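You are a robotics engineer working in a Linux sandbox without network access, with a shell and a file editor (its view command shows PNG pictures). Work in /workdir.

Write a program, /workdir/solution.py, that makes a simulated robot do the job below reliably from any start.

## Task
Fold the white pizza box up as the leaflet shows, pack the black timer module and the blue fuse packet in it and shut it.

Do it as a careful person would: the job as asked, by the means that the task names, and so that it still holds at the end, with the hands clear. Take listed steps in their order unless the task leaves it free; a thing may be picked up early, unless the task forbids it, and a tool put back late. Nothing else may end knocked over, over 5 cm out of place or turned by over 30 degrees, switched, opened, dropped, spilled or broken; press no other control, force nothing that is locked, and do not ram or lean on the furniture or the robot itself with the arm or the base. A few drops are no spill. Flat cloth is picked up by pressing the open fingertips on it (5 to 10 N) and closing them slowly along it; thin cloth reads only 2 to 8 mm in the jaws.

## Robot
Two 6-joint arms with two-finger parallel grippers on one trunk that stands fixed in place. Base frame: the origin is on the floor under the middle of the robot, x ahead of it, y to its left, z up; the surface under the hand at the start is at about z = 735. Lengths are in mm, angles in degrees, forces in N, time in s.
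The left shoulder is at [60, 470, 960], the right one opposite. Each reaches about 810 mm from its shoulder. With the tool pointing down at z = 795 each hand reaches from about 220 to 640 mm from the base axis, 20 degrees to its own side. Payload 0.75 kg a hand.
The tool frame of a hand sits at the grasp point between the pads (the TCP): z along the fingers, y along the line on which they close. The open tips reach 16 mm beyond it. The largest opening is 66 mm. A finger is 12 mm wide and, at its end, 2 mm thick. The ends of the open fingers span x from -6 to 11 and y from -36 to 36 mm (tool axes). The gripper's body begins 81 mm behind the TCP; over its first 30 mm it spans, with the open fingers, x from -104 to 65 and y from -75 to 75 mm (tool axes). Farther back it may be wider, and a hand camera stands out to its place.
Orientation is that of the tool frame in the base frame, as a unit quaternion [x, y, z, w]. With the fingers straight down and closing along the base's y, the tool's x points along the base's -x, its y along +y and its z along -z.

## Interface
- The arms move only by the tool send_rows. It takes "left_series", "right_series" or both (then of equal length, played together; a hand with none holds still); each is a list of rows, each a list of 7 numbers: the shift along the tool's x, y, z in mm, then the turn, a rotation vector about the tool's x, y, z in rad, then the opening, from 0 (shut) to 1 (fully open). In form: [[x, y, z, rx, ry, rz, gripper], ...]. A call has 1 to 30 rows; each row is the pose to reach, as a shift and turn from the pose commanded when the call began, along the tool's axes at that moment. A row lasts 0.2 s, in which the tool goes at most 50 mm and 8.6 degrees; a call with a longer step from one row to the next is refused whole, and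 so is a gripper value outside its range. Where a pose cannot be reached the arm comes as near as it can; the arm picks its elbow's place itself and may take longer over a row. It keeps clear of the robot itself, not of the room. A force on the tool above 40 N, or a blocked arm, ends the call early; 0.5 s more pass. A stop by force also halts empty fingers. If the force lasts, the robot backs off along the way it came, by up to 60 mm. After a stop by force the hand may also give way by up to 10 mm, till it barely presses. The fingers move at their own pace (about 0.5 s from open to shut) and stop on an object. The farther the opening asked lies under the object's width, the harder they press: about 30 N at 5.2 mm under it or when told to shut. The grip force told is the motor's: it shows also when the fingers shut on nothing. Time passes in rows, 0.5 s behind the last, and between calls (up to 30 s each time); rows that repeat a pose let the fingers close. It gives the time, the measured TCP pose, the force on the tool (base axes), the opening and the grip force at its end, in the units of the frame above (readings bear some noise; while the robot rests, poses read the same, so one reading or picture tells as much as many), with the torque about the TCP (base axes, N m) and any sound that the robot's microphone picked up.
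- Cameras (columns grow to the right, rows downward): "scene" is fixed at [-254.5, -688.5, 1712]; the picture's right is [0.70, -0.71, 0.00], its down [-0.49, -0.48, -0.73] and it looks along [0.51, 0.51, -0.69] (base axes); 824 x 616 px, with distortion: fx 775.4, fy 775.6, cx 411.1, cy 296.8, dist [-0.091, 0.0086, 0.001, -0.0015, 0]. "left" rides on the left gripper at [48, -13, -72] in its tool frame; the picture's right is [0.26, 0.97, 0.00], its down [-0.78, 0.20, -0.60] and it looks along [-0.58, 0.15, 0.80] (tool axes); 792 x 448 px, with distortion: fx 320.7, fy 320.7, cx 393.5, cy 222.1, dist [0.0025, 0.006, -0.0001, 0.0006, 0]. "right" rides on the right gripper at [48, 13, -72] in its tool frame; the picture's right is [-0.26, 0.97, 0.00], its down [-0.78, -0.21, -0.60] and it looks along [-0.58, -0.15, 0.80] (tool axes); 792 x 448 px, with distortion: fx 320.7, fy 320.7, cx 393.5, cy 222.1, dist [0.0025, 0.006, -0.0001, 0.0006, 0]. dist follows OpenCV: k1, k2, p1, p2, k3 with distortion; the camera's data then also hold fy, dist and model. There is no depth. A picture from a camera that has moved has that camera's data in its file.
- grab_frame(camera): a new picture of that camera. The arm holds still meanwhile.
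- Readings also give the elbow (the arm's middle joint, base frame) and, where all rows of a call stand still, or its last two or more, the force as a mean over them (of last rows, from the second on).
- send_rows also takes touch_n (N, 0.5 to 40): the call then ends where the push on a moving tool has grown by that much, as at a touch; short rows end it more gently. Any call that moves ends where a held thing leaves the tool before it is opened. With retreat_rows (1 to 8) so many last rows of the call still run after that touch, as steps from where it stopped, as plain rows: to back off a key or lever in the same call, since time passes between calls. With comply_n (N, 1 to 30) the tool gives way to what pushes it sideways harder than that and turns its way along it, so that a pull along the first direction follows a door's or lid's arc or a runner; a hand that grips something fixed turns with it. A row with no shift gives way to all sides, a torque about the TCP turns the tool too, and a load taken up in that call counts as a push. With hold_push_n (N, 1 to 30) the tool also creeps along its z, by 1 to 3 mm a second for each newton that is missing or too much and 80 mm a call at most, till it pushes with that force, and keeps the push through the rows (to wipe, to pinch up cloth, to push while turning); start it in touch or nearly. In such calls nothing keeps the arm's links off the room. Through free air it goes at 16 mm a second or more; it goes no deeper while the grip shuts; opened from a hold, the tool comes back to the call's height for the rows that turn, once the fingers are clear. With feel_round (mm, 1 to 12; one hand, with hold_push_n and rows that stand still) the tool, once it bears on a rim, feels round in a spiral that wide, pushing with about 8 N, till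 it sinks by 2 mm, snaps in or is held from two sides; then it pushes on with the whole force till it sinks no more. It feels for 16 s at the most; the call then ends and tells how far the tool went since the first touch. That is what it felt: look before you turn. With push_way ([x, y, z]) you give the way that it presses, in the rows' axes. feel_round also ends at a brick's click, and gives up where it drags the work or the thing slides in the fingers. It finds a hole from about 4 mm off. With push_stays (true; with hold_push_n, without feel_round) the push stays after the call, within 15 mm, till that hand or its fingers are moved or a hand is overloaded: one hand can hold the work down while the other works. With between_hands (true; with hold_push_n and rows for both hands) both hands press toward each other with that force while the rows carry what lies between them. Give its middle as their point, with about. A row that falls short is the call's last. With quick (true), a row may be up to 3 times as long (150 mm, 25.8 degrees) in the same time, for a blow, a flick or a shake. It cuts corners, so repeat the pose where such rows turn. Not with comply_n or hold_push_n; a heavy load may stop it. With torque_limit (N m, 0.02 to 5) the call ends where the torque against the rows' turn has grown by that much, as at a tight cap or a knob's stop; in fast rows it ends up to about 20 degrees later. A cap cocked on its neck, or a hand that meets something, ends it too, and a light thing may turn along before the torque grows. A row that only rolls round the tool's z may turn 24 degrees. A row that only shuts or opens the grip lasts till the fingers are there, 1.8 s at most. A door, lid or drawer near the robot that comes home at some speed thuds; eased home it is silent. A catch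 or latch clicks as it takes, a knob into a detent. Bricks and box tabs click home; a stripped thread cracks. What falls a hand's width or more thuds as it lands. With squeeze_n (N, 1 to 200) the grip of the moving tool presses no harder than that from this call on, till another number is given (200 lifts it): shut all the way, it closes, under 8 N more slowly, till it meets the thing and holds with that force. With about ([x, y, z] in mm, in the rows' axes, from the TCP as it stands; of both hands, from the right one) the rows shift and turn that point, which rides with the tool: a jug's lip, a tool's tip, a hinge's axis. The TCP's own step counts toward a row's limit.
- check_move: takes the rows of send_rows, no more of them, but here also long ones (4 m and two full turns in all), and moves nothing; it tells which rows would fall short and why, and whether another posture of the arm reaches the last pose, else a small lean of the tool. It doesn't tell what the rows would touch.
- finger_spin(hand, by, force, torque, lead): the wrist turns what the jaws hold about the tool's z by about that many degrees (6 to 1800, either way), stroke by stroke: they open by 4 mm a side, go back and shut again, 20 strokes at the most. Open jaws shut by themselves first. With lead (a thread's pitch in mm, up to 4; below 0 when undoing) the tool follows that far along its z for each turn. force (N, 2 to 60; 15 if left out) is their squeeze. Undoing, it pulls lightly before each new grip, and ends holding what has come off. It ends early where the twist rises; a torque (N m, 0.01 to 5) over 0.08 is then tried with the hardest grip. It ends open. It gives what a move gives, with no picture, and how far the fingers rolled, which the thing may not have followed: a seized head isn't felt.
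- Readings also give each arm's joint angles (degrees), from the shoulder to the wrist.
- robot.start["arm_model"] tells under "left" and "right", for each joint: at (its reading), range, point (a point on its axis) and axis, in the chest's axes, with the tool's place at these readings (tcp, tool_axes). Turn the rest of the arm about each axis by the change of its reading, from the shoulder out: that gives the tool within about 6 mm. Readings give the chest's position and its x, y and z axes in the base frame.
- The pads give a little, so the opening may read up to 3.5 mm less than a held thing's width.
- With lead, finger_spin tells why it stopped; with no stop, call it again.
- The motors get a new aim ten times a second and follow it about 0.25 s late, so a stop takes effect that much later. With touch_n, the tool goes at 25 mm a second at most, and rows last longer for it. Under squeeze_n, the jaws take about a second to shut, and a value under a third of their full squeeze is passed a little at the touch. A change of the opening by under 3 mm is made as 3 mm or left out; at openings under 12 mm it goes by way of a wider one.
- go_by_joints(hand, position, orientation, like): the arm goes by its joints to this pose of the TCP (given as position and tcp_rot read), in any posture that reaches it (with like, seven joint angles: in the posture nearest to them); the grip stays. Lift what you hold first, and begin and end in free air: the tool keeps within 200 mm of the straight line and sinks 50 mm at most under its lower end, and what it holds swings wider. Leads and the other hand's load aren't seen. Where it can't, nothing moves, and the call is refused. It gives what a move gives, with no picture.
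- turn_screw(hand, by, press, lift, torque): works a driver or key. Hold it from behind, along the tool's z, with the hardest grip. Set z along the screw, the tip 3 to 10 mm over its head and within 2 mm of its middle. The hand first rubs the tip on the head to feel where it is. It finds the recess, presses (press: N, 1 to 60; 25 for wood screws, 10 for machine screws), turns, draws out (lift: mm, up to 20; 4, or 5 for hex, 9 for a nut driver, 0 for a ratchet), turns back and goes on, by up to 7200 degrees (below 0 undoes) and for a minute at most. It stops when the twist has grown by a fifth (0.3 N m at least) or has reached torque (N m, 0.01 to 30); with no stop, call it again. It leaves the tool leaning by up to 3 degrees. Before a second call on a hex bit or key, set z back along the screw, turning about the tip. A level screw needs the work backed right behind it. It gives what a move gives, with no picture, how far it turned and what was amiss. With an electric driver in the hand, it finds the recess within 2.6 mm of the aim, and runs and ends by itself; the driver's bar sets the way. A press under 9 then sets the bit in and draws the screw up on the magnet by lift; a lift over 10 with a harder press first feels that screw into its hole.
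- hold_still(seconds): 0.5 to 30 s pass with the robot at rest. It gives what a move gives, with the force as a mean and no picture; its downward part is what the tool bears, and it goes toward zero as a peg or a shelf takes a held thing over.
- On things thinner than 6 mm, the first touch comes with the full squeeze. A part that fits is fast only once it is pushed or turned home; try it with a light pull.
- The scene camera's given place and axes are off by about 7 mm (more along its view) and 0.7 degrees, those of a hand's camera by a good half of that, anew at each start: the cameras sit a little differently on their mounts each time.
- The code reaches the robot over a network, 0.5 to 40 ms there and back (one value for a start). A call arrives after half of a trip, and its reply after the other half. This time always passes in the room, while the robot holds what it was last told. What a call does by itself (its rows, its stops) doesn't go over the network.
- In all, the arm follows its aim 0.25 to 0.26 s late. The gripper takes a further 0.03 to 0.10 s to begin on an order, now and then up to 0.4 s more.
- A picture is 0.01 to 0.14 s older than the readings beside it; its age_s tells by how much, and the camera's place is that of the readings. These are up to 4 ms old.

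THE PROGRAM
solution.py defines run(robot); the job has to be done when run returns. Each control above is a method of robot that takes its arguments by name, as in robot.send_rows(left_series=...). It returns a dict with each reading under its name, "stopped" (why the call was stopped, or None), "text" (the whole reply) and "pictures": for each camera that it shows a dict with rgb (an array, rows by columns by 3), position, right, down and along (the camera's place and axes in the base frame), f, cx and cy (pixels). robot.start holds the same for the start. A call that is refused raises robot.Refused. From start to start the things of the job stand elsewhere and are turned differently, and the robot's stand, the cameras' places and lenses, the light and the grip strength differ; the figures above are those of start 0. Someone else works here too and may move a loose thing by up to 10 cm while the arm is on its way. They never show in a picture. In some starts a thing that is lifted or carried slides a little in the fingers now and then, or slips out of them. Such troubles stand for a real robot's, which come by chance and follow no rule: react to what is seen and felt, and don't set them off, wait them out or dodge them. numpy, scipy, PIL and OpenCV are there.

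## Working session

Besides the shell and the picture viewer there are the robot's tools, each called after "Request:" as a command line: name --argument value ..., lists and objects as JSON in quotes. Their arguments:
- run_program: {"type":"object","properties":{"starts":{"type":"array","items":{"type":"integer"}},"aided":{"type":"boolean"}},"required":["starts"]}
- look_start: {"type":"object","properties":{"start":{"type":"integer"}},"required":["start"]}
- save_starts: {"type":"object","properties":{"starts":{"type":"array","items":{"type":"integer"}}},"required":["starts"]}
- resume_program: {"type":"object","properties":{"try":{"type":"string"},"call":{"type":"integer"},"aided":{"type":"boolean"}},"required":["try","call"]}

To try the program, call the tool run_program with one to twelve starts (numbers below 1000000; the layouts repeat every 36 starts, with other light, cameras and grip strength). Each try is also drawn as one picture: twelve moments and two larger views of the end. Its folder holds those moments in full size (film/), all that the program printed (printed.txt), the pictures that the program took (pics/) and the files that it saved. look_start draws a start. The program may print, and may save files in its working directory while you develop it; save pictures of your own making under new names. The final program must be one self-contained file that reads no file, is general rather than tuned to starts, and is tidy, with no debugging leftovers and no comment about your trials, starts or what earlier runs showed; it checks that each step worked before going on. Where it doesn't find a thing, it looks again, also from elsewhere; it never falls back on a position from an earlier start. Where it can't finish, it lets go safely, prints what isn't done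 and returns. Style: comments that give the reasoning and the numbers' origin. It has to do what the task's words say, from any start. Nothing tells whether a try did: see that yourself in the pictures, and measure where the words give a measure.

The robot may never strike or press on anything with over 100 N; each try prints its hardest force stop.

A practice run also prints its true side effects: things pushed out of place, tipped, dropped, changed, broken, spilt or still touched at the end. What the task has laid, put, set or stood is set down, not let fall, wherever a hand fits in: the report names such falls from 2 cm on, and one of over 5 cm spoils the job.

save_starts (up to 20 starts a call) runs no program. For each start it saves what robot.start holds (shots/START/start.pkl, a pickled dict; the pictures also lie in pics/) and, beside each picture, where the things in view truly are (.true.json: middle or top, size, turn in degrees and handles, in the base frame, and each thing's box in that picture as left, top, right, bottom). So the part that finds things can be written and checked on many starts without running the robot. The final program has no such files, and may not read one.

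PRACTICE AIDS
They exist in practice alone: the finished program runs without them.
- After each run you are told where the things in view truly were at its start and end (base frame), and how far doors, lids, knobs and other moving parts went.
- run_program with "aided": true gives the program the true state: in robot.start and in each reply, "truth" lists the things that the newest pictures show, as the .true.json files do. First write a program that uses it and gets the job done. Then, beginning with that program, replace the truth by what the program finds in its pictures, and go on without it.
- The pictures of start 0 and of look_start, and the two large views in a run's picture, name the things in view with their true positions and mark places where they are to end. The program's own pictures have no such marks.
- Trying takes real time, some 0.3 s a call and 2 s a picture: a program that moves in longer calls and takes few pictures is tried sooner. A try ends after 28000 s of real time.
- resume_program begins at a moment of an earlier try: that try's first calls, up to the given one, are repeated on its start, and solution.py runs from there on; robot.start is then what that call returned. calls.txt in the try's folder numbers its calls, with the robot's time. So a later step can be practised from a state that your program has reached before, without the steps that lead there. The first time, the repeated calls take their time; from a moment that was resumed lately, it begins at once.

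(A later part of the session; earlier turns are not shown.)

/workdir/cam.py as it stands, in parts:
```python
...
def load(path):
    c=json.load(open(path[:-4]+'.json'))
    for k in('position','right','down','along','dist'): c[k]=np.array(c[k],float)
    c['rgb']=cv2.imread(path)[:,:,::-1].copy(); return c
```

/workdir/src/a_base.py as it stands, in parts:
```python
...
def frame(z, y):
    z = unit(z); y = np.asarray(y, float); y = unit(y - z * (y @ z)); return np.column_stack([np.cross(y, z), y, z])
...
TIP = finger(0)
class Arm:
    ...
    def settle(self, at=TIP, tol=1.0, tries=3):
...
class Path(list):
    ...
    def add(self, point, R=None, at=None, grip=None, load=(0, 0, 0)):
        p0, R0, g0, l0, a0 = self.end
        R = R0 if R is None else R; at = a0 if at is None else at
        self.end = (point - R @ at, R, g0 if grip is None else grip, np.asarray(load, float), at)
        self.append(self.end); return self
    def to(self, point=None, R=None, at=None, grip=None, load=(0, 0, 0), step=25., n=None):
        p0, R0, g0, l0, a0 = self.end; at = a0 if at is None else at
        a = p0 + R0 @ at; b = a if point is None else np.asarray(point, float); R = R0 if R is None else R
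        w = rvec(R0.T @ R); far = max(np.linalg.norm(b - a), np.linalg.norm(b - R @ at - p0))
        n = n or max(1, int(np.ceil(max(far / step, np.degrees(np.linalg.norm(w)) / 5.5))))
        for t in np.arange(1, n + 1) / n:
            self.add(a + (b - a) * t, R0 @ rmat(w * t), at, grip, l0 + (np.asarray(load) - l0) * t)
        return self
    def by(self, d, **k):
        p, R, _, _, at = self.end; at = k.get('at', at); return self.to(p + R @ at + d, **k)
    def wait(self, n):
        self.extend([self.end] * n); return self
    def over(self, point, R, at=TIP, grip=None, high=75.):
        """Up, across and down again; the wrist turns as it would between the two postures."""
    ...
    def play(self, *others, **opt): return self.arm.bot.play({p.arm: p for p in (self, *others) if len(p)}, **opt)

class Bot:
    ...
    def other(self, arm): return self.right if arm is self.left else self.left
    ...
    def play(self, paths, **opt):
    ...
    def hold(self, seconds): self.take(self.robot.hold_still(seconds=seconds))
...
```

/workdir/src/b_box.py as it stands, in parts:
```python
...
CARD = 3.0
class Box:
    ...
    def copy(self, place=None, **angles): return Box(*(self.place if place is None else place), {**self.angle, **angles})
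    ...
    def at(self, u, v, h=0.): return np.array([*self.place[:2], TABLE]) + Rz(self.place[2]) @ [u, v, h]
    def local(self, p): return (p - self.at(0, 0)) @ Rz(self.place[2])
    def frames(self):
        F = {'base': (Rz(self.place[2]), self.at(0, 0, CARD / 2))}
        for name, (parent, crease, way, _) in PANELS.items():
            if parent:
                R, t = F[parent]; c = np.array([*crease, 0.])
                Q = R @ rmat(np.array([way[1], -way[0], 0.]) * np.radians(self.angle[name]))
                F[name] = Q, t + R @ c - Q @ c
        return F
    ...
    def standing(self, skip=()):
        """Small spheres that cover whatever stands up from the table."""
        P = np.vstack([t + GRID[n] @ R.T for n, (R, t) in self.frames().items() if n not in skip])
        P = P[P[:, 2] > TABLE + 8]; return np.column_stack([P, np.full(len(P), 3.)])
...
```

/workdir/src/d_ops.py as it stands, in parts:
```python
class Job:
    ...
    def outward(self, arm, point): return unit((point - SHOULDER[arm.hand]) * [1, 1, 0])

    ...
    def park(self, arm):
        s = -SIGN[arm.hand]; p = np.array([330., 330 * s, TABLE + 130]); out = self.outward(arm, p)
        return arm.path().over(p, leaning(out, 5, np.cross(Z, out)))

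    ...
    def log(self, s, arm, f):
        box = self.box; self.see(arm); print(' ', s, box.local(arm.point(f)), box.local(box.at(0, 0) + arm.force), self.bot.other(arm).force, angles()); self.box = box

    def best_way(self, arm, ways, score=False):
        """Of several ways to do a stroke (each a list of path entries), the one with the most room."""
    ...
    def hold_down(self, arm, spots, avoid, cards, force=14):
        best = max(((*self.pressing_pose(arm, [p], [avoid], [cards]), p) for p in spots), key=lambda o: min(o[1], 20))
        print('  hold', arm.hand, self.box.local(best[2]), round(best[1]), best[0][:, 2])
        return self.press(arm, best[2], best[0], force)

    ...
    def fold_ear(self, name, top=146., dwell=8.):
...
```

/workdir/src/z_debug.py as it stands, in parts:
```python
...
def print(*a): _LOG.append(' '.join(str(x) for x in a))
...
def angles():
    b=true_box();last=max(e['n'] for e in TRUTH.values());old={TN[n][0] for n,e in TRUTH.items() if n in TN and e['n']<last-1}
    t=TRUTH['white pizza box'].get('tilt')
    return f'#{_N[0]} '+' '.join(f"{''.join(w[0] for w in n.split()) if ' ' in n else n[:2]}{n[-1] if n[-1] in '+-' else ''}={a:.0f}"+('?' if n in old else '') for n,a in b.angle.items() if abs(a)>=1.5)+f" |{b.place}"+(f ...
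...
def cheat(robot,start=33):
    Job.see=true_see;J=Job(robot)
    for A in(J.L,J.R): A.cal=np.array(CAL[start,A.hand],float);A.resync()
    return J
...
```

```bash
cd /workdir; cat src/b_box.py src/d_ops.py src/z_debug.py exp.py
```

```text
def both_halves(points): return points + [(-u, v) for u, v in points[::-1]]
# name: (parent, point on the crease, direction from the crease to the free edge, outline)
PANELS = {
    'base': (None, (0, 0), (0, 0), both_halves([(91.5, -61.5), (91.5, 61.5)])),
    'front': ('base', (0, -61.5), (0, -1), both_halves([(92.8, -104.5), (92.8, -61.5)])),
    'top': ('front', (0, -104.5), (0, -1), both_halves([(88.9, -111.3), (88.9, -104.5)])),
    'inner': ('top', (0, -111.3), (0, -1), both_halves([(33, -152.3), (34, -155.3), (67, -155.3), (68, -152.3), (85.4, -152.3), (88.5, -111.3)])),
    'back': ('base', (0, 61.5), (0, 1), both_halves([(91.45, 61.5), (91.45, 104.7)])),
    'lid': ('back', (0, 104.7), (0, 1), both_halves([(87.9, 104.7), (87.9, 217.7)])),
    'flap': ('lid', (0, 217.7), (0, 1), both_halves([(82.3, 217.7), (70.8, 252.2)]))}
for s, tag in ((-1, '-'), (1, '+')):
    for name, parent, crease, way, outline in (
            ('side', 'base', (91.5, 0), (1, 0), [(91.5, -58.4), (134.3, -58.4), (134.3, 58.4), (91.5, 58.4)]),
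            ('front ear', 'side' + tag, (113.3, -58.2), (0, -1), [(94.5, -114.1), (122.3, -114.1), (132.2, -94), (132.2, -58.2), (94.5, -58.2)]),
            ('back ear', 'side' + tag, (113.3, 58.2), (0, 1), [(94.5, 58.2), (132.3, 58.2), (132.3, 88.5), (122.5, 108.4), (94.5, 108.4)]),
            ('wing', 'lid', (86.9, 173), (1, 0), [(86.9, 110.3), (94, 111.5), (100.6, 116.2), (109.3, 126.3), (116.3, 137.9), (121.9, 149.5), (121.9, 197.3), (86.9, 211.2)])):
        PANELS[name + tag] = (parent, (s * crease[0], crease[1]), (s * way[0], way[1]), [(s * u, v) for u, v in outline][::s])
CARD = 3.0

class Box:
    def __init__(self, x, y, yaw, angles=None):
        self.place = np.array([x, y, yaw], float); self.angle = dict.fromkeys(PANELS, 0.); self.angle.update(angles or {})
    def copy(self, place=None, **angles): return Box(*(self.place if place is None else place), {**self.angle, **angles})
    @property
    def U(self): return Rz(self.place[2])[:, 0]
    @property
    def V(self): return Rz(self.place[2])[:, 1]
    def at(self, u, v, h=0.): return np.array([*self.place[:2], TABLE]) + Rz(self.place[2]) @ [u, v, h]
    def local(self, p): return (p - self.at(0, 0)) @ Rz(self.place[2])
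    def frames(self):
        F = {'base': (Rz(self.place[2]), self.at(0, 0, CARD / 2))}
        for name, (parent, crease, way, _) in PANELS.items():
            if parent:
                R, t = F[parent]; c = np.array([*crease, 0.])
                Q = R @ rmat(np.array([way[1], -way[0], 0.]) * np.radians(self.angle[name]))
                F[name] = Q, t + R @ c - Q @ c
        return F
    def crease(self, name):
        """Middle of a crease, the way its panel points when unfolded, and the panel's depth."""
        parent, crease, way, outline = PANELS[name]; R, t = self.frames()[parent]
        return t + R @ [*crease, 0], R @ [*way, 0], ((np.array(outline) - crease) @ way).max()
    def standing(self, skip=()):
        """Small spheres that cover whatever stands up from the table."""
        P = np.vstack([t + GRID[n] @ R.T for n, (R, t) in self.frames().items() if n not in skip])
        P = P[P[:, 2] > TABLE + 8]; return np.column_stack([P, np.full(len(P), 3.)])
def panel_grid(outline):
    o = np.array(outline, 'f4'); lo, hi = o.min(0), o.max(0)
    g = [(u, v, 0) for u in np.linspace(lo[0], hi[0], int((hi - lo)[0] / 12) + 2) for v in np.linspace(lo[1], hi[1], int((hi - lo)[1] / 12) + 2)
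         if cv2.pointPolygonTest(o, (u, v), True) > -1]
    return np.array(g)
GRID = {n: panel_grid(p[3]) for n, p in PANELS.items()}

class Job:
    def __init__(self, robot):
        self.bot = Bot(robot); self.L, self.R = self.bot.left, self.bot.right
        self.box = None; self.edge = 250.

    def outward(self, arm, point): return unit((point - SHOULDER[arm.hand]) * [1, 1, 0])

    def pressing_pose(self, arm, points, avoid, cards, tilts=(20, 30, 40), fan=(-90, -60, -30, 0, 30, 60, 90)):
        """The way to lean the shut hand on these points that best keeps clear of the rest."""
        best = (-1e9, None, None); out = self.outward(arm, points[0])
        for tilt in tilts:
            for az in fan:
                way = Rz(az) @ out
                for roll in (0, -45, 45, -90, 90):
                    R = leaning(way, tilt, np.cross(Z, way)) @ Rz(roll); at = low_corner(R); clear = 30.
                    for point, others, card in zip(points, avoid, cards):
                        p = point - R @ at; q, margin = arm.fit(p, R); S = arm.spheres((p, R), 0)
                        clear = min(clear, margin + 15, abs(q[4]) + 10, room_gap(S) + 10, gap(S, others), gap(S, card) + 10)
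                    score = clear - abs(az) / 20 - abs(roll) / 30 - abs(tilt - 25) / 8
                    if score > best[0]: best = score, R, clear
        return best[1], best[2]

    def press(self, arm, point, R, force):
        at = low_corner(R)
        return arm.path().over(point + Z * 10, R, at, grip=0).to(point, load=-Z * force, n=4)

    def park(self, arm):
        s = -SIGN[arm.hand]; p = np.array([330., 330 * s, TABLE + 130]); out = self.outward(arm, p)
        return arm.path().over(p, leaning(out, 5, np.cross(Z, out)))

    GRABS = [('lid', 0, 165), ('lid', -60, 185), ('lid', 60, 185), ('back', -65, 83), ('back', 65, 83), ('side-', -113, 0), ('side+', 113, 0),
             ('front', 0, -85), ('front', -65, -85), ('front', 65, -85), ('base', 0, -15), ('base', -40, 0), ('base', 40, 0)]
    def slide(self, goal, tol=8.):
        goal = np.array(goal, float)
        for _ in range(8):
            box = self.see(); move = goal - box.place; move[2] = (move[2] + 180) % 360 - 180
            if np.hypot(*move[:2]) < tol and abs(move[2]) < tol / 2: return
            best = None
            for part in (1, .7, .45, .25):
                boxes = [box.copy(box.place + move * part * t) for t in (0, .5, 1)]
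                tracks = [np.array([b.at(u, v, CARD) for b in boxes]) for n, u, v in self.GRABS if abs(box.angle[n]) < 25]
                tracks = [t for t in tracks if t[:, 0].min() > self.edge + 15]
                ok = {a: [t for t in tracks if np.linalg.norm((t - SHOULDER[a.hand])[:, :2], axis=1).max() < 670] for a in (self.L, self.R)}
                pairs = [(min(np.linalg.norm(a[0] - b[0]), 260) + (a - b)[:, 1].min(), a, b) for a in ok[self.L] for b in ok[self.R] if (a - b)[:, 1].min() > 110]
                if pairs: best = max(pairs, key=lambda p: p[0]); break
            cards = [b.standing() for b in boxes]; none = [np.zeros((0, 4))] * 3
            RL, cl = self.pressing_pose(self.L, best[1], none, cards, fan=(-30, 0, 30))
            RR, cr = self.pressing_pose(self.R, best[2], [self.L.spheres((p - RL @ TIP, RL), 0) for p in best[1]], cards, fan=(-30, 0, 30))
            print('slide', move, part, box.local(best[1][0]), box.local(best[2][0]), round(cl), round(cr))
            N = 9
            self.press(self.L, best[1][0], RL, N).play(self.press(self.R, best[2][0], RR, N))
            n = int(max(np.linalg.norm(t[2] - t[0]) for t in best[1:]) / 8) + 2; paths = []
            for arm, R, track in ((self.L, RL, best[1]), (self.R, RR, best[2])):
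                spot = box.local(track[0]); path = arm.path(); last = track[0]
                for t in np.arange(1, n + 1) / n:
                    p = box.copy(box.place + move * part * t).at(*spot); d = p - last; last = p
                    path.add(p, R, low_corner(R), load=-Z * N + d / max(np.linalg.norm(d), 2) * N * .35)
                paths.append(path.to(load=-Z * N, n=1).to(n=2).by(Z * 40))
            paths[0].play(paths[1])

    def log(self, s, arm, f):
        box = self.box; self.see(arm); print(' ', s, box.local(arm.point(f)), box.local(box.at(0, 0) + arm.force), self.bot.other(arm).force, angles()); self.box = box

    def best_way(self, arm, ways, score=False):
        """Of several ways to do a stroke (each a list of path entries), the one with the most room."""
        def room(way):
            worst = 25.; q = None
            for point, R, at, grip, *_ in way:
                q, margin = arm.fit(point - R @ at, R, q)
                worst = min(worst, margin + 5, abs(q[4]) - 5, room_gap(arm.spheres((point - R @ at, R), grip * 66)) + 8, (175 - abs(q[5])) / 3)
            return worst
        scores = {k: room(w) - cost for k, (cost, w) in ways.items()}
        key = max(scores, key=scores.get); print('  way', arm.hand, key, round(scores[key]))
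        return (key, np.vstack([arm.spheres((p - R @ at, R), g * 66) for p, R, at, g, *_ in ways[key][1]]), scores[key])[:2 + score]

    def hold_down(self, arm, spots, avoid, cards, force=14):
        best = max(((*self.pressing_pose(arm, [p], [avoid], [cards]), p) for p in spots), key=lambda o: min(o[1], 20))
        print('  hold', arm.hand, self.box.local(best[2]), round(best[1]), best[0][:, 2])
        return self.press(arm, best[2], best[0], force)

    def scoop(self, edge, d, slope, tilt, sign, skew, under):
        """Outer finger of the open hand on a free edge's lower corner, its tip `under` mm past it."""
        R = leaning(-d, tilt, sign * d) @ Ry(skew); down = -d * sind(tilt + 5) - Z * cosd(tilt + 5)
        corner = edge - (Z * cosd(slope) - d * sind(slope)) * CARD / 2
        return corner + down * np.clip((corner[2] - TABLE - 2 - abs(skew) / 12) / -down[2], 0, under), R, finger(sign), 1.

    SKEWS = (0, -15, 15, -30, 30)
    def lift_rest(self, name, far, arm, top=48.):
        """Press a panel flat and raise the far edge of the blank, which bends the panel's crease."""
        holder = self.bot.other(arm); flat = self.box.angle[far] < 7
        def pose(a, sign, skew):
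            box = self.box.copy(**{name: 0}); H, d, _ = box.crease(name); d = -d
            G, _, depth = box.crease(far); slope = a * 1.2 + box.angle[far]; r = d * cosd(a) + Z * sind(a)
            edge = H + r * ((G - H) @ d) + (d * cosd(slope) + Z * sind(slope)) * depth
            if flat: return (*self.scoop(edge, d, slope, 8 + a * .3, sign, 0, 0), -r * 7 + Z * .3)
            return (*self.scoop(edge, d, slope, 26, sign, skew, 12 + a / 6), np.zeros(3))
        way, S = self.best_way(arm, {(s, k): (abs(k) / 5, [pose(a, s, k) for a in (0, top / 2, top)]) for s in (1, -1) for k in self.SKEWS[:1 if flat else 5]})
        H, d, _ = self.box.crease(name); d = -d; along = np.cross(Z, d)
        raised = np.array([[*(H + along * v + (d * cosd(top) + Z * sind(top)) * r), 3] for v in range(-150, 250, 25) for r in range(10, 200, 20)])
        tip, R, f, _, load = pose(0, *way)
        self.hold_down(holder, [H - d * 20 + Z * 1.5], S, raised).play(arm.path().over(tip + d * (6 if flat else 18) + Z * 40, R, f, grip=1))
        self.see(arm); tip, R, f, _, load = pose(0, *way)
        arm.path().to(tip + (d * 5 + Z * 10 if flat else d * 16 + Z), R, f).play(); arm.settle(f)
        if flat:
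            arm.path().to(tip + d * 4, at=f, load=-Z * 1.5, n=3).wait(1).to(tip, load=load - Z, n=4).play()
            for a in (.2, .6, 1.2): arm.path().add(*pose(a, *way)).play()
            path = arm.path()
        else: path = arm.path().to(tip, at=f, n=3)
        for a in (2, 3, 4.5, 6, 8, 10, *np.arange(12.5, top + 1, 2.5)): path.add(*pose(a, *way))
        path.play(); self.log(f'top {self.box.local(pose(top, *way)[0])}', arm, f)
        path = arm.path()
        for a in np.arange(top - 5, 8, -5): path.add(*pose(a, *way)[:4], pose(a, *way)[4] * np.interp(a, [15, 30], [0, .5]))
        path.by(d * 22).by(Z * 30).play(); holder.path().to(n=2).by(Z * 40).play()

    def fold(self, name, arm, spots, top=170., dwell=1., stiff=1.):
        holder = self.bot.other(arm); a0 = self.box.angle[name]
        def pose(a, sign, skew):
            H, d, depth = self.box.crease(name)
            r, n = d * cosd(a) + Z * sind(a), Z * cosd(a) - d * sind(a)
            tip, R, f, grip = self.scoop(H + r * depth, d, a, np.interp(a, [20, 90, 172], [26, 6, 28]), sign, skew, 11)
            if a > 85: tip = H + r * (depth - 11) - n * CARD / 2
            return tip, R, f, grip, n * stiff * np.interp(a - a0, [0, 20, 160], [0, 2, 4])
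        way, S = self.best_way(arm, {(s, k): (abs(k) / 5, [pose(a, s, k) for a in (a0, 60, 90, top)]) for s in (1, -1) for k in self.SKEWS})
        d = self.box.crease(name)[1]; tip, R, f, _, _ = pose(a0, *way)
        cards = np.vstack([self.box.standing(), self.box.copy(**{name: 90}).standing()])
        self.hold_down(holder, [self.box.at(*s, CARD) for s in spots], S, cards).play(arm.path().over(tip + d * 20 + Z * 30, R, f, grip=1))
        self.see(arm); a0 = self.box.angle[name]; tip, R, f, _, _ = pose(a0, *way)
        arm.path().to(tip + d * 16 + Z, R, f).play(); arm.settle(f)
        path = arm.path().to(tip, at=f, n=3)
        for a in np.linspace(a0, top, int((top - a0) / 7) + 2)[1:]: path.add(*pose(a, *way))
        path.play(); self.log(f'top {self.box.local(pose(top, *way)[0])}', arm, f)
        self.bot.hold(dwell); path = arm.path()
        for a in np.arange(top - 10, .6 * top - 12, -10): path.add(*pose(a, *way)[:4])
        path.by(Z * 55).play(holder.path().wait(len(path) - 2).to(n=2).by(Z * 70))

    def fold_ear(self, name, top=146., dwell=8.):
        s = 1 if name[-1] == '+' else -1; e = -1 if 'front' in name else 1
        def pose(a, arm, sign, lean, width=0.):
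            Q, t = self.box.copy(**{name: a}).frames()[name]; point = t + Q @ [s * 117, e * 94, 0]; n = Q[:, 2]
            z = -s * Q[:, 0] + self.outward(arm, point) * np.tan(np.radians(lean))
            return point, frame(z - n * (n @ z), n * sign), TIP, width / 66
        best = [(*self.best_way(arm, {(g, k): (k / 4, [pose(a, arm, g, k) for a in np.linspace(0, top, 7)]) for g in (1, -1) for k in (0, 15, 28)}, True), arm) for arm in (self.L, self.R)]
        way, S, _, arm = max(best, key=lambda b: b[2]); way = (arm, *way); holder = self.bot.other(arm)
        tip, R, f, grip = pose(0, *way, 26)
        self.hold_down(holder, [self.box.at(-s * u, v, CARD) for u in (20, 45) for v in (0, -e * 25, e * 25)], S, self.box.standing(), 12).play(arm.path().over(tip + Z * 35, R, f, grip))
        self.see(arm); a0 = self.box.angle[name]
        arm.path().to(*pose(a0, *way, 26), n=4).play(); arm.settle()
        arm.path().add(*pose(a0, *way)).wait(2).play(squeeze_n=18); path = arm.path()
        for a in np.linspace(a0, top, int((top - a0) / 7) + 2): path.add(*pose(a, *way))
        path.play(); self.bot.hold(dwell); self.log(f'top {self.box.local(pose(top, *way)[0])} {arm.width}', arm, TIP)
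        path = arm.path()
        for a in np.linspace(top, .58 * top, 9): path.add(*pose(a, *way))
        path.add(*pose(a, *way, 20)).wait(2).by(Z * 55).play(holder.path().wait(len(path) - 2).to(n=2).by(Z * 70))

# ---------------- practice-only helpers
import builtins,traceback,pickle
np.set_printoptions(precision=1,suppress=True,linewidth=200)
_LOG=[];_REC=[];_N=[0];TRUTH={}
def print(*a): _LOG.append(' '.join(str(x) for x in a))
class _Spy:
    def __init__(s,r): s._r=r;s.start=r.start;s.Refused=r.Refused;_tr(r.start)
    def __getattr__(s,k):
        f=getattr(s._r,k)
        def g(**kw):
            _N[0]+=1
            r=f(**kw);_tr(r)
            if r.get('stopped'): print('  [stopped]',_N[0],r['stopped'][:140])
            for a,b in r.items():
                if 'reach' in a or 'sound' in a or not a.startswith(('left','right','time','chest','taken','stop','text','pictures','truth')): print('  [key]',_N[0],a[:12],str(b)[:130])
            for l in r['text'].split('\n'):
                if not l.startswith(('left','right','time','chest','taken','stop')): print('  [txt]',_N[0],l[:140])
            _REC.append((k,kw,{a:b for a,b in r.items() if a not in('pictures','text')}))
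            return r
        return g
def _tr(r):
    for e in r.get('truth') or []: TRUTH[e['name'].replace('white pizza box ','')]=dict(e,n=_N[0])
TN={'white pizza box':('base',0,0),'front wall':('front',0,-83.2),'wall top':('top',0,-108.2),'inner wall':('inner',0,-132.5),'back wall':('back',0,83.3),'lid':('lid',0,161.3),'lid flap':('flap',0,234.9)}
for w,s,t in(('left',-1,'-'),('right',1,'+')):
    TN.update({w+' side':('side'+t,s*113.2,0),w+' front ear':('front ear'+t,s*113,-85.3),w+' back ear':('back ear'+t,s*113,82.6),w+' lid wing':('wing'+t,s*102.7,164)})
def true_box():
    last=max(e['n'] for e in TRUTH.values());b=TRUTH['white pizza box']
    box=Box(*b['centre'][:2],b['yaw'],{TN[n][0]:e['now'] for n,e in TRUTH.items() if n in TN and 'now' in e})
    use=[n for n,e in TRUTH.items() if n in TN and e['n']>=last-1]
    def res(x):
        F=box.copy(x).frames();return np.concatenate([(F[TN[n][0]][1]+F[TN[n][0]][0]@[*TN[n][1:],0]-TRUTH[n]['centre'])[:2] for n in use]+[(x-box.place)*.05])
    return box.copy(least_squares(res,box.place,loss='soft_l1').x)
def angles():
    b=true_box();last=max(e['n'] for e in TRUTH.values());old={TN[n][0] for n,e in TRUTH.items() if n in TN and e['n']<last-1}
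    t=TRUTH['white pizza box'].get('tilt')
    return f'#{_N[0]} '+' '.join(f"{''.join(w[0] for w in n.split()) if ' ' in n else n[:2]}{n[-1] if n[-1] in '+-' else ''}={a:.0f}"+('?' if n in old else '') for n,a in b.angle.items() if abs(a)>=1.5)+f" |{b.place}"+(f' t{t}' if t else '')
def true_see(self,arm=None):
    if arm: self.bot.grab(arm.hand)
    self.bot.grab('scene');self.box=true_box();return self.box
def cheat(robot,start=33):
    Job.see=true_see;J=Job(robot)
    for A in(J.L,J.R): A.cal=np.array(CAL[start,A.hand],float);A.resync()
    return J
CAL={(0,'left'):[.75,.43,.09,-3.41,-2.07,-1.69,1.72,1.34,1.22,-.41,-.13,0,-6.16,-5.49,.46,.24,-.51],
(0,'right'):[-.27,.38,-.32,.93,-.07,-2.65,-1.58,.98,5.45,-.34,-.14,-.06,-1.47,-1.4,-.59,.3,-.12],
(33,'left'):[.27,-.13,-.98,-.87,-.12,-1.26,4.52,-2.97,-6.78,.03,.05,.04,-4.97,-.72,-1.88,.14,.47],
(33,'right'):[-.57,.04,.04,2.0,.5,-2.28,3.1,.1,-8.47,.21,.54,-.03,2.38,-2.51,-.05,.39,.08]}
def run(robot):
    try: main(_Spy(robot))
    except Exception: print(traceback.format_exc());builtins.print(traceback.format_exc()[-500:])
    open('log.txt','w').write('\n'.join(_LOG)+'\n');pickle.dump(_REC,open('rec.pkl','wb'))
def main(robot):
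    J=cheat(robot);J.edge=245
    J.slide((410,115,47));print(angles())
    J.lift_rest('side-','side+',J.L);J.see();print(angles())
    J.lift_rest('side+','side-',J.R);J.see();print(angles())
    J.fold('side-',J.R,[(20,0),(40,0)],140,10);J.see()
    J.fold('side+',J.L,[(-20,0),(-40,0)],140,10);J.see();print(angles())
    for n in ("front ear+","front ear-","back ear-","back ear+"):
        J.fold_ear(n);J.see();print(angles())
    J.park(J.L).play(J.park(J.R));J.see();print(angles())
```

```bash
cd /workdir; ./lg.sh 220; ls runs | tail -3; ls runs/029_start33 runs/029_start33/pics | head -80; cat mk.sh lg.sh mont.py
```

```text
== runs/029_start33
slide [ 9.3 75.9 50.4] 1 [ 60. 185.   3.] [-65. -85.   3.] 29 29
slide [-12.7   1.   12.4] 1 [ 60. 185.   3.] [-65. -85.   3.] 30 30
slide [-9.  -2.9  4.1] 1 [ 60. 185.   3.] [-65. -85.   3.] 30 30
#12  |[415.9 116.4  44.8]
  way left (1, 0) 23
  hold right [-111.5    0.     3. ] 30 [ 0.2  0.3 -0.9]
  top [ 55.2   0.  172.8] [ 35.8  -1.5 170.3] [-0.4 -0.6 -1.7] [-1.4 -5.8 22.5] #26 si-=2 |[418.9 117.1  44. ] t2
#29 si-=10 |[420.4 121.3  44.5]
  way right (-1, 15) -9
  hold left [111.5   0.    3. ] 29 [ 0.2 -0.4 -0.9]
  top [-38.3   0.  159.4] [-42.    1.3 158.2] [-10.3  -1.8   0. ] [-6.7  3.  26. ] #37 fr=2 ba=14 li=6 si-=29 si+=46 wi+=9 |[447.7 146.8  40.1] t46
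#40 si-=16 si+=14 |[424.8 120.5  44.7]
  way right (-1, 30) -11
  hold left [20. -0.  3.] 25 [ 0.2 -0.6 -0.8]
  top [-68.1  -0.   23.1] [-70.1   2.1  26. ] [0.8 0.1 4.1] [-2.9  2.8 21.7] #47 si-=137 fe-=-4 be-=-4 si+=14 |[425.3 120.1  44.6]
  way left (1, -15) 22
  hold right [-40.   0.   3.] 14 [ 0.   0.5 -0.9]
  top [68.1  0.  23.1] [70.3 -1.1 26.1] [1.5 5.5 6.7] [-5.1 -6.9 22.7] #57 si-=82 si+=137 fe+=-4 be+=-4 |[426.2 120.3  44.5]
#60 si-=82 si+=82 |[427.4 121.6  44.4]
  way left (1, 15) 1
  way right (-1, 0) -213
  hold right [-45.   0.   3.] 16 [ 0.3  0.4 -0.9]
  top [ 75.4 -28.5  29.6] 17.2 [ 58.  -35.2  32.4] [-5.2 -8.6 -4.7] [ 0.6  8.2 15.3] #72 si-=81 si+=92 fe+=94 |[412.3 141.5  41.2] t2
  [stopped] 73 stopped in row 4 (left hand): the held thing left the tool; the commanded pose is now the measured one
Traceback (most recent call last):
  File "solution.py", line 472, in run
    try: main(_Spy(robot))
         ~~~~^^^^^^^^^^^^^
  File "solution.py", line 483, in main
    J.fold_ear(n);J.see();print(angles())
    ~~~~~~~~~~^^^
  File "solution.py", line 422, in fold_ear
    path.add(*pose(a, *way, 20)).wait(2).by(Z * 55).play(holder.path().wait(len(path) - 2).to(n=2).by(Z * 70))
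    ~~~~~~~~~~~~~~~~~~~~~~~~~~~~~~~~~~~~~~~~~~~~~~~~~~~~^^^^^^^^^^^^^^^^^^^^^^^^^^^^^^^^^^^^^^^^^^^^^^^^^^^^^^
  File "solution.py", line 191, in play
    def play(self, *others, **opt): return self.arm.bot.play({p.arm: p for p in (self, *others) if len(p)}, **opt)
                                           ~~~~~~~~~~~~~~~~~^^^^^^^^^^^^^^^^^^^^^^^^^^^^^^^^^^^^^^^^^^^^^^^^^^^^^^
  File "solution.py", line 213, in play
    raise Trouble((short or [r['stopped']])[0])
<run_path>.Trouble: stopped in row 4 (left hand): the held thing left the tool; the commanded pose is now the measured one

027_start33
028_start33
029_start33
runs/029_start33:
calls.txt
film
film.png
log.txt
pics
printed.txt
rec.pkl
solution.py

runs/029_start33/pics:
000_left.json
000_left.png
000_right.json
000_right.png
000_scene.json
000_scene.png
003_scene.json
003_scene.png
007_scene.json
007_scene.png
011_scene.json
011_scene.png
014_scene.json
014_scene.png
016_left.json
016_left.png
017_scene.json
017_scene.png
029_left.json
029_left.png
030_scene.json
030_scene.png
033_scene.json
033_scene.png
035_right.json
035_right.png
036_scene.json
036_scene.png
041_right.json
041_right.png
042_scene.json
042_scene.png
045_scene.json
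045_scene.png
047_right.json
047_right.png
048_scene.json
048_scene.png
052_right.json
052_right.png
053_scene.json
053_scene.png
057_scene.json
057_scene.png
060_left.json
060_left.png
061_scene.json
061_scene.png
065_left.json
065_left.png
066_scene.json
066_scene.png
070_scene.json
070_scene.png
073_left.json
073_left.png
074_scene.json
074_scene.png
084_left.json
084_left.png
085_scene.json
085_scene.png
#!/bin/bash
cd /workdir; cat src/[a-y]_*.py src/z_debug.py ${1:-exp.py} > solution.py; python3 -m py_compile solution.py
#!/bin/bash
cd /workdir; N=$(ls runs | tail -1 | cut -d_ -f1); for d in runs/${N}_*; do echo "== $d"; cut -c1-${1:-170} $d/log.txt; done
import sys
from PIL import Image,ImageDraw
# usage: mont.py out cols scale files...
out=sys.argv[1]; cols=int(sys.argv[2]); sc=float(sys.argv[3]); fs=sys.argv[4:]
ims=[Image.open(f).convert('RGB') for f in fs]
ims=[i.resize((int(i.width*sc),int(i.height*sc)),Image.LANCZOS) for i in ims]
w=max(i.width for i in ims);h=max(i.height for i in ims)
rows=(len(ims)+cols-1)//cols
W=Image.new('RGB',(cols*w,rows*h))
for k,(i,f) in enumerate(zip(ims,fs)):
    ImageDraw.Draw(i).text((4,4),f.split('/')[-1],fill=(255,0,0))
    W.paste(i,((k%cols)*w,(k//cols)*h))
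W.save(out)
```

View /workdir/start0/pics/000_scene.png

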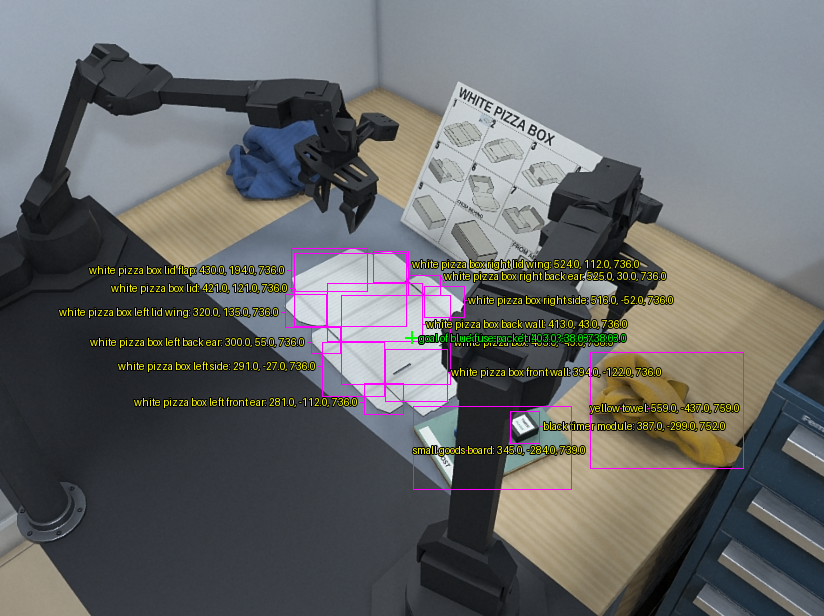

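```bash
cd /workdir; python3 mont.py tmp/m.png 2 1 runs/029_start33/pics/073_left.png runs/029_start33/pics/074_scene.png runs/029_start33/pics/084_left.png runs/029_start33/pics/085_scene.png; tail -20 runs/029_start33/calls.txt
```

```text
56 92.9 s grab_frame
57 93.0 s grab_frame
58 103.6 s hold_still
59 106.7 s send_rows
60 106.7 s grab_frame
61 113.6 s send_rows
62 113.6 s grab_frame
63 113.6 s grab_frame
64 115.1 s send_rows
65 115.8 s send_rows
66 116.6 s send_rows
67 117.3 s send_rows
68 119.3 s send_rows
69 124.3 s send_rows
70 132.9 s hold_still
71 132.9 s grab_frame
72 132.9 s grab_frame
73 134.8 s send_rows
74 135.6 s go_by_joints
75 136.3 s go_by_joints
```

View /workdir/tmp/m.png

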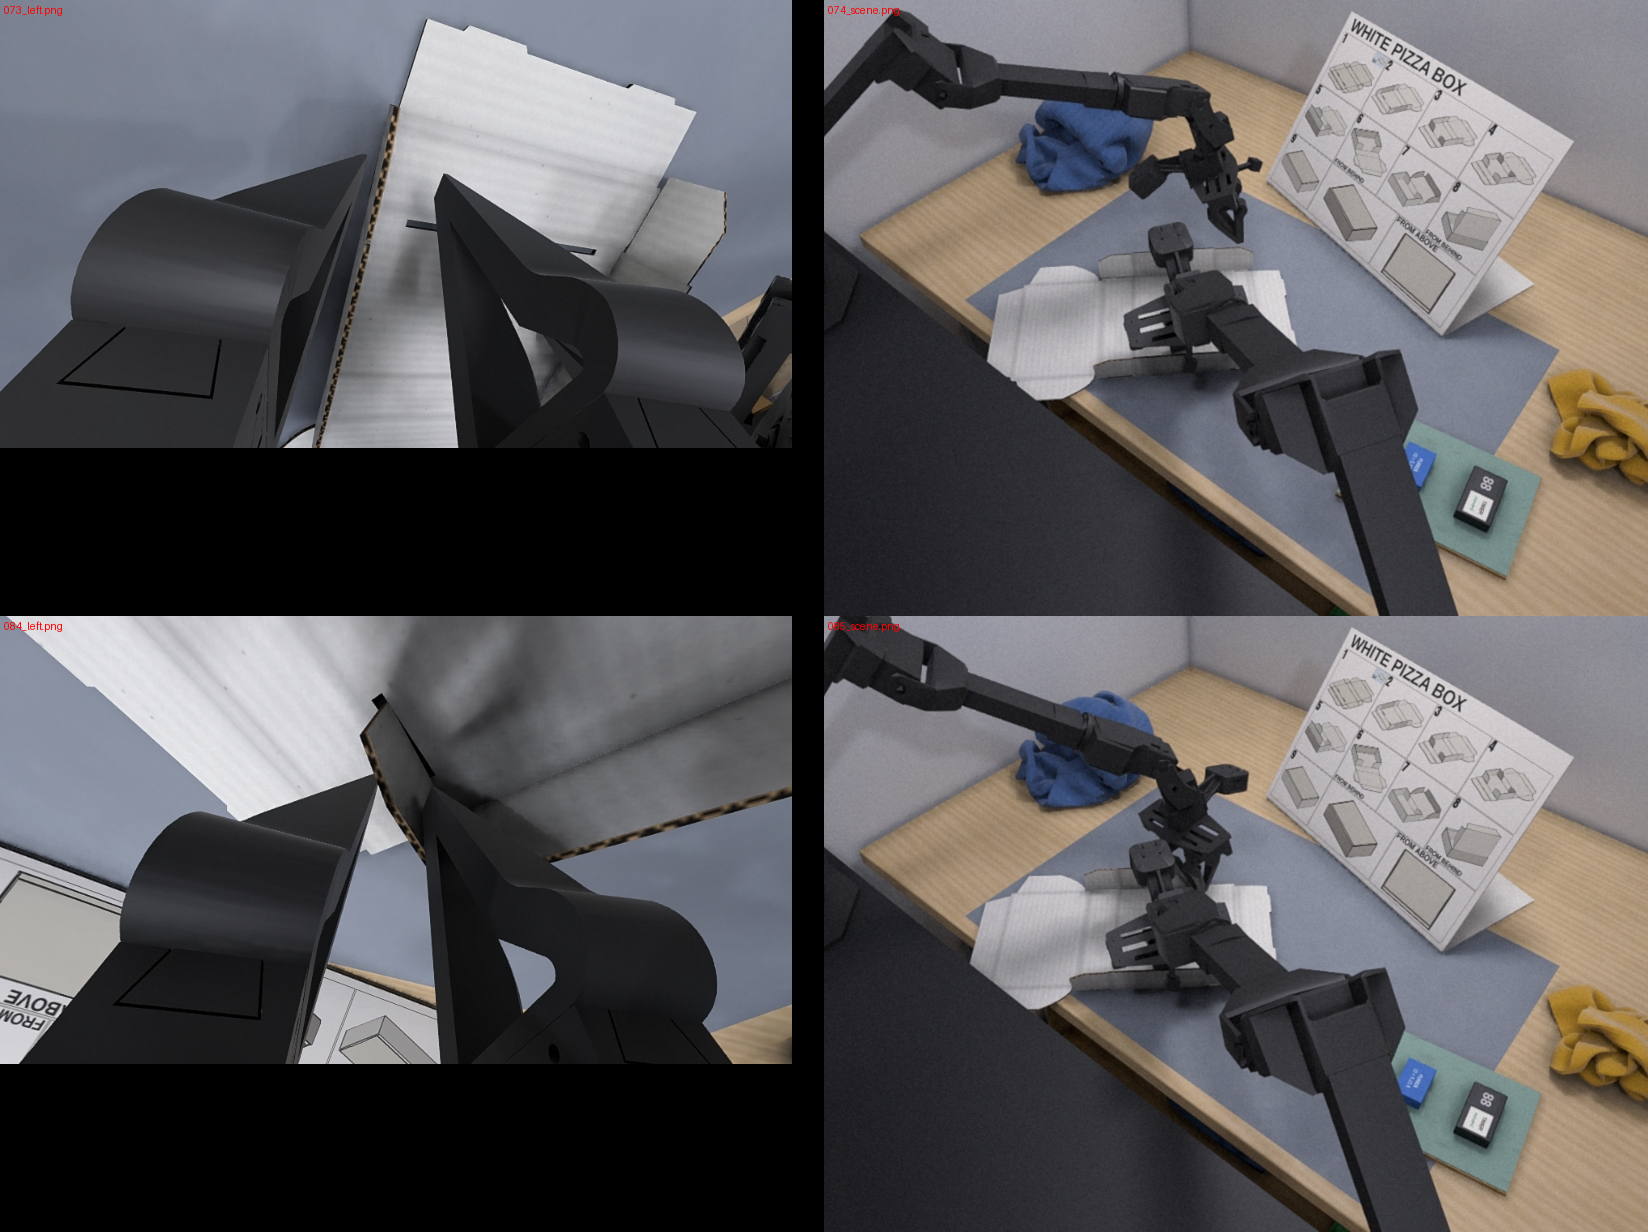

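```bash
cd /workdir; python3 - <<'E'
import json,glob
f=sorted(glob.glob('shots/33/pics/*scene.true.json'))[0]
d=json.load(open(f))
for e in (d if isinstance(d,list) else d.get('things',d)):
    print({k:v for k,v in e.items() if k not in('box',)} if isinstance(e,dict) else e)
E
```

```text
{'name': 'white pizza box', 'centre': [401.0, 39.0, 736.0], 'size': [183.0, 123.0, 3.0], 'yaw': -3.0, 'tilt': 0, 'foot_top_z': [735.0, 738.0]}
{'name': 'black timer module', 'centre': [427.0, -329.0, 752.0], 'size': [66.0, 40.0, 17.0], 'yaw': -172.0, 'tilt': 0, 'foot_top_z': [744.0, 761.0]}
{'name': 'white pizza box inside', 'top': [401.0, 41.0, 738.0], 'size': [156.0, 86.0], 'yaw': -3.0}
{'name': 'blue fuse packet', 'centre': [416.0, -250.0, 752.0], 'size': [50.0, 34.0, 16.0], 'yaw': -172.0, 'tilt': 0, 'foot_top_z': [744.0, 760.0]}
{'name': 'white pizza box left side', 'centre': [288.0, 46.0, 736.0], 'moves': 'turns', 'axis': [0.06, 1.0, 0.0], 'pivot': [309.0, 45.0, 736.0], 'now': 0.0, 'shut_open': [90.0, 0.0]}
{'name': 'white pizza box left back ear', 'centre': [293.0, 128.0, 736.0], 'handles': [[303.0, 146.0, 736.0]], 'moves': 'turns', 'axis': [1.0, -0.06, 0.0], 'pivot': [290.0, 104.0, 736.0], 'now': 0.0, 'shut_open': [90.0, 0.0]}
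{'name': 'white pizza box back wall', 'centre': [405.0, 122.0, 736.0], 'moves': 'turns', 'axis': [1.0, -0.06, 0.0], 'pivot': [404.0, 101.0, 736.0], 'now': -0.0, 'shut_open': [90.0, 0.0]}
{'name': 'white pizza box front wall', 'centre': [396.0, -44.0, 736.0], 'moves': 'turns', 'axis': [-1.0, 0.06, 0.0], 'pivot': [397.0, -22.0, 736.0], 'now': -0.0, 'shut_open': [90.0, 0.0]}
{'name': 'white pizza box left front ear', 'centre': [283.0, -39.0, 736.0], 'handles': [[290.0, -61.0, 736.0]], 'moves': 'turns', 'axis': [-1.0, 0.06, 0.0], 'pivot': [284.0, -12.0, 736.0], 'now': -0.0, 'shut_open': [90.0, 0.0]}
{'name': 'white pizza box wall top', 'centre': [394.0, -69.0, 736.0], 'moves': 'turns', 'axis': [-1.0, 0.06, 0.0], 'pivot': [394.0, -65.0, 736.0], 'now': -0.0, 'shut_open': [90.0, 0.0]}
{'name': 'white pizza box inner wall', 'centre': [393.0, -93.0, 736.0], 'handles': [[392.0, -106.0, 736.0]], 'moves': 'turns', 'axis': [-1.0, 0.06, 0.0], 'pivot': [394.0, -72.0, 736.0], 'now': 0.0, 'shut_open': [90.0, 0.0]}
{'name': 'white pizza box left lid wing', 'centre': [308.0, 209.0, 736.0], 'handles': [[297.0, 219.0, 736.0]], 'moves': 'turns', 'axis': [0.06, 1.0, 0.0], 'pivot': [323.0, 205.0, 736.0], 'now': 0.0, 'shut_open': [90.0, 0.0]}
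{'name': 'white pizza box lid', 'centre': [410.0, 200.0, 736.0], 'moves': 'turns', 'axis': [1.0, -0.06, 0.0], 'pivot': [407.0, 144.0, 736.0], 'now': -0.0, 'shut_open': [90.0, 0.0]}
{'name': 'white pizza box right side', 'centre': [514.0, 32.0, 736.0], 'moves': 'turns', 'axis': [-0.06, -1.0, 0.0], 'pivot': [492.0, 34.0, 736.0], 'now': 0.0, 'shut_open': [90.0, 0.0]}
{'name': 'small goods board', 'centre': [421.0, -284.0, 739.0], 'size': [140.0, 200.0, 9.0], 'yaw': -172.0, 'tilt': 0, 'foot_top_z': [735.0, 744.0]}
{'name': 'white pizza box right back ear', 'centre': [518.0, 115.0, 736.0], 'handles': [[515.0, 133.0, 736.0]], 'moves': 'turns', 'axis': [1.0, -0.06, 0.0], 'pivot': [518.0, 90.0, 736.0], 'now': 0.0, 'shut_open': [90.0, 0.0]}
```

```bash
cd /workdir; python3 - <<'E'
s=open('src/d_ops.py').read()
i=s.index('    def fold_ear')
s=s[:i]+'''    def fold_ear(self, name, top=146., dwell=8., lean_out=10.):
        s = 1 if name[-1] == '+' else -1; e = -1 if 'front' in name else 1; side = 'side' + name[-1]
        def pose(a, arm, sign, lean, width=0., out=lean_out):
            Q, t = self.box.copy(**{name: a, side: min(self.box.angle[side], 82) - out * np.clip(a / 40, 0, 1)}).frames()[name]; point = t + Q @ [s * 115, e * 94, 0]; n = Q[:, 2]
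            z = -s * Q[:, 0] + self.outward(arm, point) * np.tan(np.radians(lean))
            return point, frame(z - n * (n @ z), n * sign), TIP, width / 66
        best = [(*self.best_way(arm, {(g, k): (k / 4, [pose(a, arm, g, k) for a in np.linspace(0, top, 7)]) for g in (1, -1) for k in (0, 15, 28)}, True), arm) for arm in (self.L, self.R)]
        way, S, _, arm = max(best, key=lambda b: b[2]); way = (arm, *way); holder = self.bot.other(arm)
        tip, R, f, grip = pose(0, *way, 26)
        self.hold_down(holder, [self.box.at(-s * u, v, CARD) for u in (20, 45) for v in (0, -e * 25, e * 25)], S, self.box.standing(), 12).play(arm.path().over(tip + Z * 35, R, f, grip))
        self.see(arm); a0 = self.box.angle[name]
        arm.path().to(*pose(a0, *way, 26), n=4).play(); arm.settle()
        arm.path().add(*pose(a0, *way)).wait(2).play(); self.log(f'grip {arm.width}', arm, TIP)
        for lo, hi in ((a0, 40), (40, 80), (80, 110), (110, top)):
            path = arm.path()
            for a in np.linspace(lo, hi, int((hi - lo) / 7) + 2)[1:]: path.add(*pose(a, *way))
            path.play(); self.log(f'{hi} {self.box.local(pose(hi, *way)[0])} {arm.width}', arm, TIP)
        self.bot.hold(dwell); path = arm.path()
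        for a in np.linspace(top, .58 * top, 9): path.add(*pose(a, *way))
        path.add(*pose(a, *way, 20)).wait(2).by(Z * 55).play(holder.path().wait(len(path) - 2).to(n=2).by(Z * 70))
'''
open('src/d_ops.py','w').write(s)
E
cat > exp.py <<'E'
def main(robot):
    J=cheat(robot);J.edge=245;J.see()
    for n in ("front ear+","front ear-","back ear-","back ear+"):
        J.fold_ear(n);J.see();print(angles())
    J.park(J.L).play(J.park(J.R));J.see();print(angles())
E
./mk.sh
```

```text
(no output)
```

Request:
resume_program --try "029_start33" --call 60 --aided true

```text
start 33: the program ran to its end; ended at 174 s after 54 calls; force stops 0; side effects: none; picture: runs/030_start33/film.png
truly, at the start (base frame, mm): white pizza box middle [401.0, 39.0, 736.0], turned -3.0 degrees; black timer module middle [427.0, -329.0, 752.0], turned -172.0 degrees; white pizza box inside top [401.0, 41.0, 738.0], turned -3.0 degrees; blue fuse packet middle [416.0, -250.0, 752.0], turned -172.0 degrees; white pizza box left side middle [288.0, 46.0, 736.0], turned to 0.0 degrees (shut 90.0, open 0.0); white pizza box left back ear middle [293.0, 128.0, 736.0], turned to 0.0 degrees (shut 90.0, open 0.0); white pizza box back wall middle [405.0, 122.0, 736.0], turned to -0.0 degrees (shut 90.0, open 0.0); white pizza box front wall middle [396.0, -44.0, 736.0], turned to -0.0 degrees (shut 90.0, open 0.0); white pizza box left front ear middle [283.0, -39.0, 736.0], turned to -0.0 degrees (shut 90.0, open 0.0); white pizza box wall top middle [394.0, -69.0, 736.0], turned to -0.0 degrees (shut 90.0, open 0.0); white pizza box inner wall middle [393.0, -93.0, 736.0], turned to 0.0 degrees (shut 90.0, open 0.0); white pizza box left lid wing middle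 [308.0, 209.0, 736.0], turned to 0.0 degrees (shut 90.0, open 0.0); white pizza box lid middle [410.0, 200.0, 736.0], turned to -0.0 degrees (shut 90.0, open 0.0); white pizza box right side middle [514.0, 32.0, 736.0], turned to 0.0 degrees (shut 90.0, open 0.0); small goods board middle [421.0, -284.0, 739.0], turned -172.0 degrees; white pizza box right back ear middle [518.0, 115.0, 736.0], turned to 0.0 degrees (shut 90.0, open 0.0)
truly, at the end (base frame, mm): white pizza box middle [428.0, 123.0, 737.0], turned 45.0 degrees; black timer module middle [427.0, -329.0, 752.0], turned -172.0 degrees; white pizza box inside top [427.0, 124.0, 738.0], turned 45.0 degrees; blue fuse packet middle [416.0, -250.0, 752.0], turned -172.0 degrees; white pizza box left front ear middle [419.0, 29.0, 765.0], turned to 86.4 degrees (shut 90.0, open 0.0); white pizza box front wall middle [487.0, 65.0, 737.0], turned to 0.1 degrees (shut 90.0, open 0.0); white pizza box right back ear middle [440.0, 253.0, 756.0], turned to -0.6 degrees (shut 90.0, open 0.0); white pizza box right side middle [498.0, 195.0, 756.0], turned to 65.8 degrees (shut 90.0, open 0.0); white pizza box right front ear middle [524.0, 135.0, 767.0], turned to 86.2 degrees (shut 90.0, open 0.0); white pizza box left side middle [359.0, 53.0, 757.0], turned to 71.4 degrees (shut 90.0, open 0.0); white pizza box back wall middle [369.0, 182.0, 737.0], turned to 0.0 degrees (shut 90.0, open 0.0); white pizza box wall top middle [505.0, 47.0, 737.0], turned to 0.1 degrees (shut 90.0, open 0.0); white pizza box left back ear middle [300.0, 111.0, 757.0], turned to -0.9 degrees (shut 90.0, open 0.0); white pizza box inner wall middle [522.0, 30.0, 737.0], turned to -0.0 degrees (shut 90.0, open 0.0); white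 pizza box lid middle [313.0, 237.0, 737.0], turned to 0.2 degrees (shut 90.0, open 0.0); white pizza box right lid wing middle [383.0, 311.0, 737.0], turned to 1.4 degrees (shut 90.0, open 0.0)
truly, parts that move: white pizza box left side turns from 90 (shut) to 0 (open) degrees: 0 at the start, 0 to 137.6 on the way, 71.4 at the end; white pizza box left back ear turns from 90 (shut) to 0 (open) degrees: 0 at the start, -7.6 to 0.3 on the way, -0.9 at the end; white pizza box back wall turns from 90 (shut) to 0 (open) degrees: -0 at the start, -0 to 13.6 on the way, 0 at the end; white pizza box front wall turns from 90 (shut) to 0 (open) degrees: -0 at the start, -0 to 2.4 on the way, 0.1 at the end; white pizza box left front ear turns from 90 (shut) to 0 (open) degrees: -0 at the start, -7.6 to 145.7 on the way, 86.4 at the end; white pizza box wall top turns from 90 (shut) to 0 (open) degrees: -0 at the start, -0 to 0.2 on the way, 0.1 at the end; white pizza box inner wall turns from 90 (shut) to 0 (open) degrees: 0 at the start, 0 to 0 on the way, -0 at the end; white pizza box left lid wing turns from 90 (shut) to 0 (open) degrees: 0 at the start, 0 to 1.4 on the way, 1.3 at the end
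^^^
  File "solution.py", line 191, in play
    def play(self, *others, **opt): return self.arm.bot.play({p.arm: p for p in (self, *others) if len(p)}, **opt)
                                           ~~~~~~~~~~~~~~~~~^^^^^^^^^^^^^^^^^^^^^^^^^^^^^^^^^^^^^^^^^^^^^^^^^^^^^^
  File "solution.py", line 213, in play
    raise Trouble((short or [r['stopped']])[0])
<run_path>.Trouble: stopped in row 9 (left hand): the arm was blocked (hand on the other arm); the commanded pose is now the measured one
```

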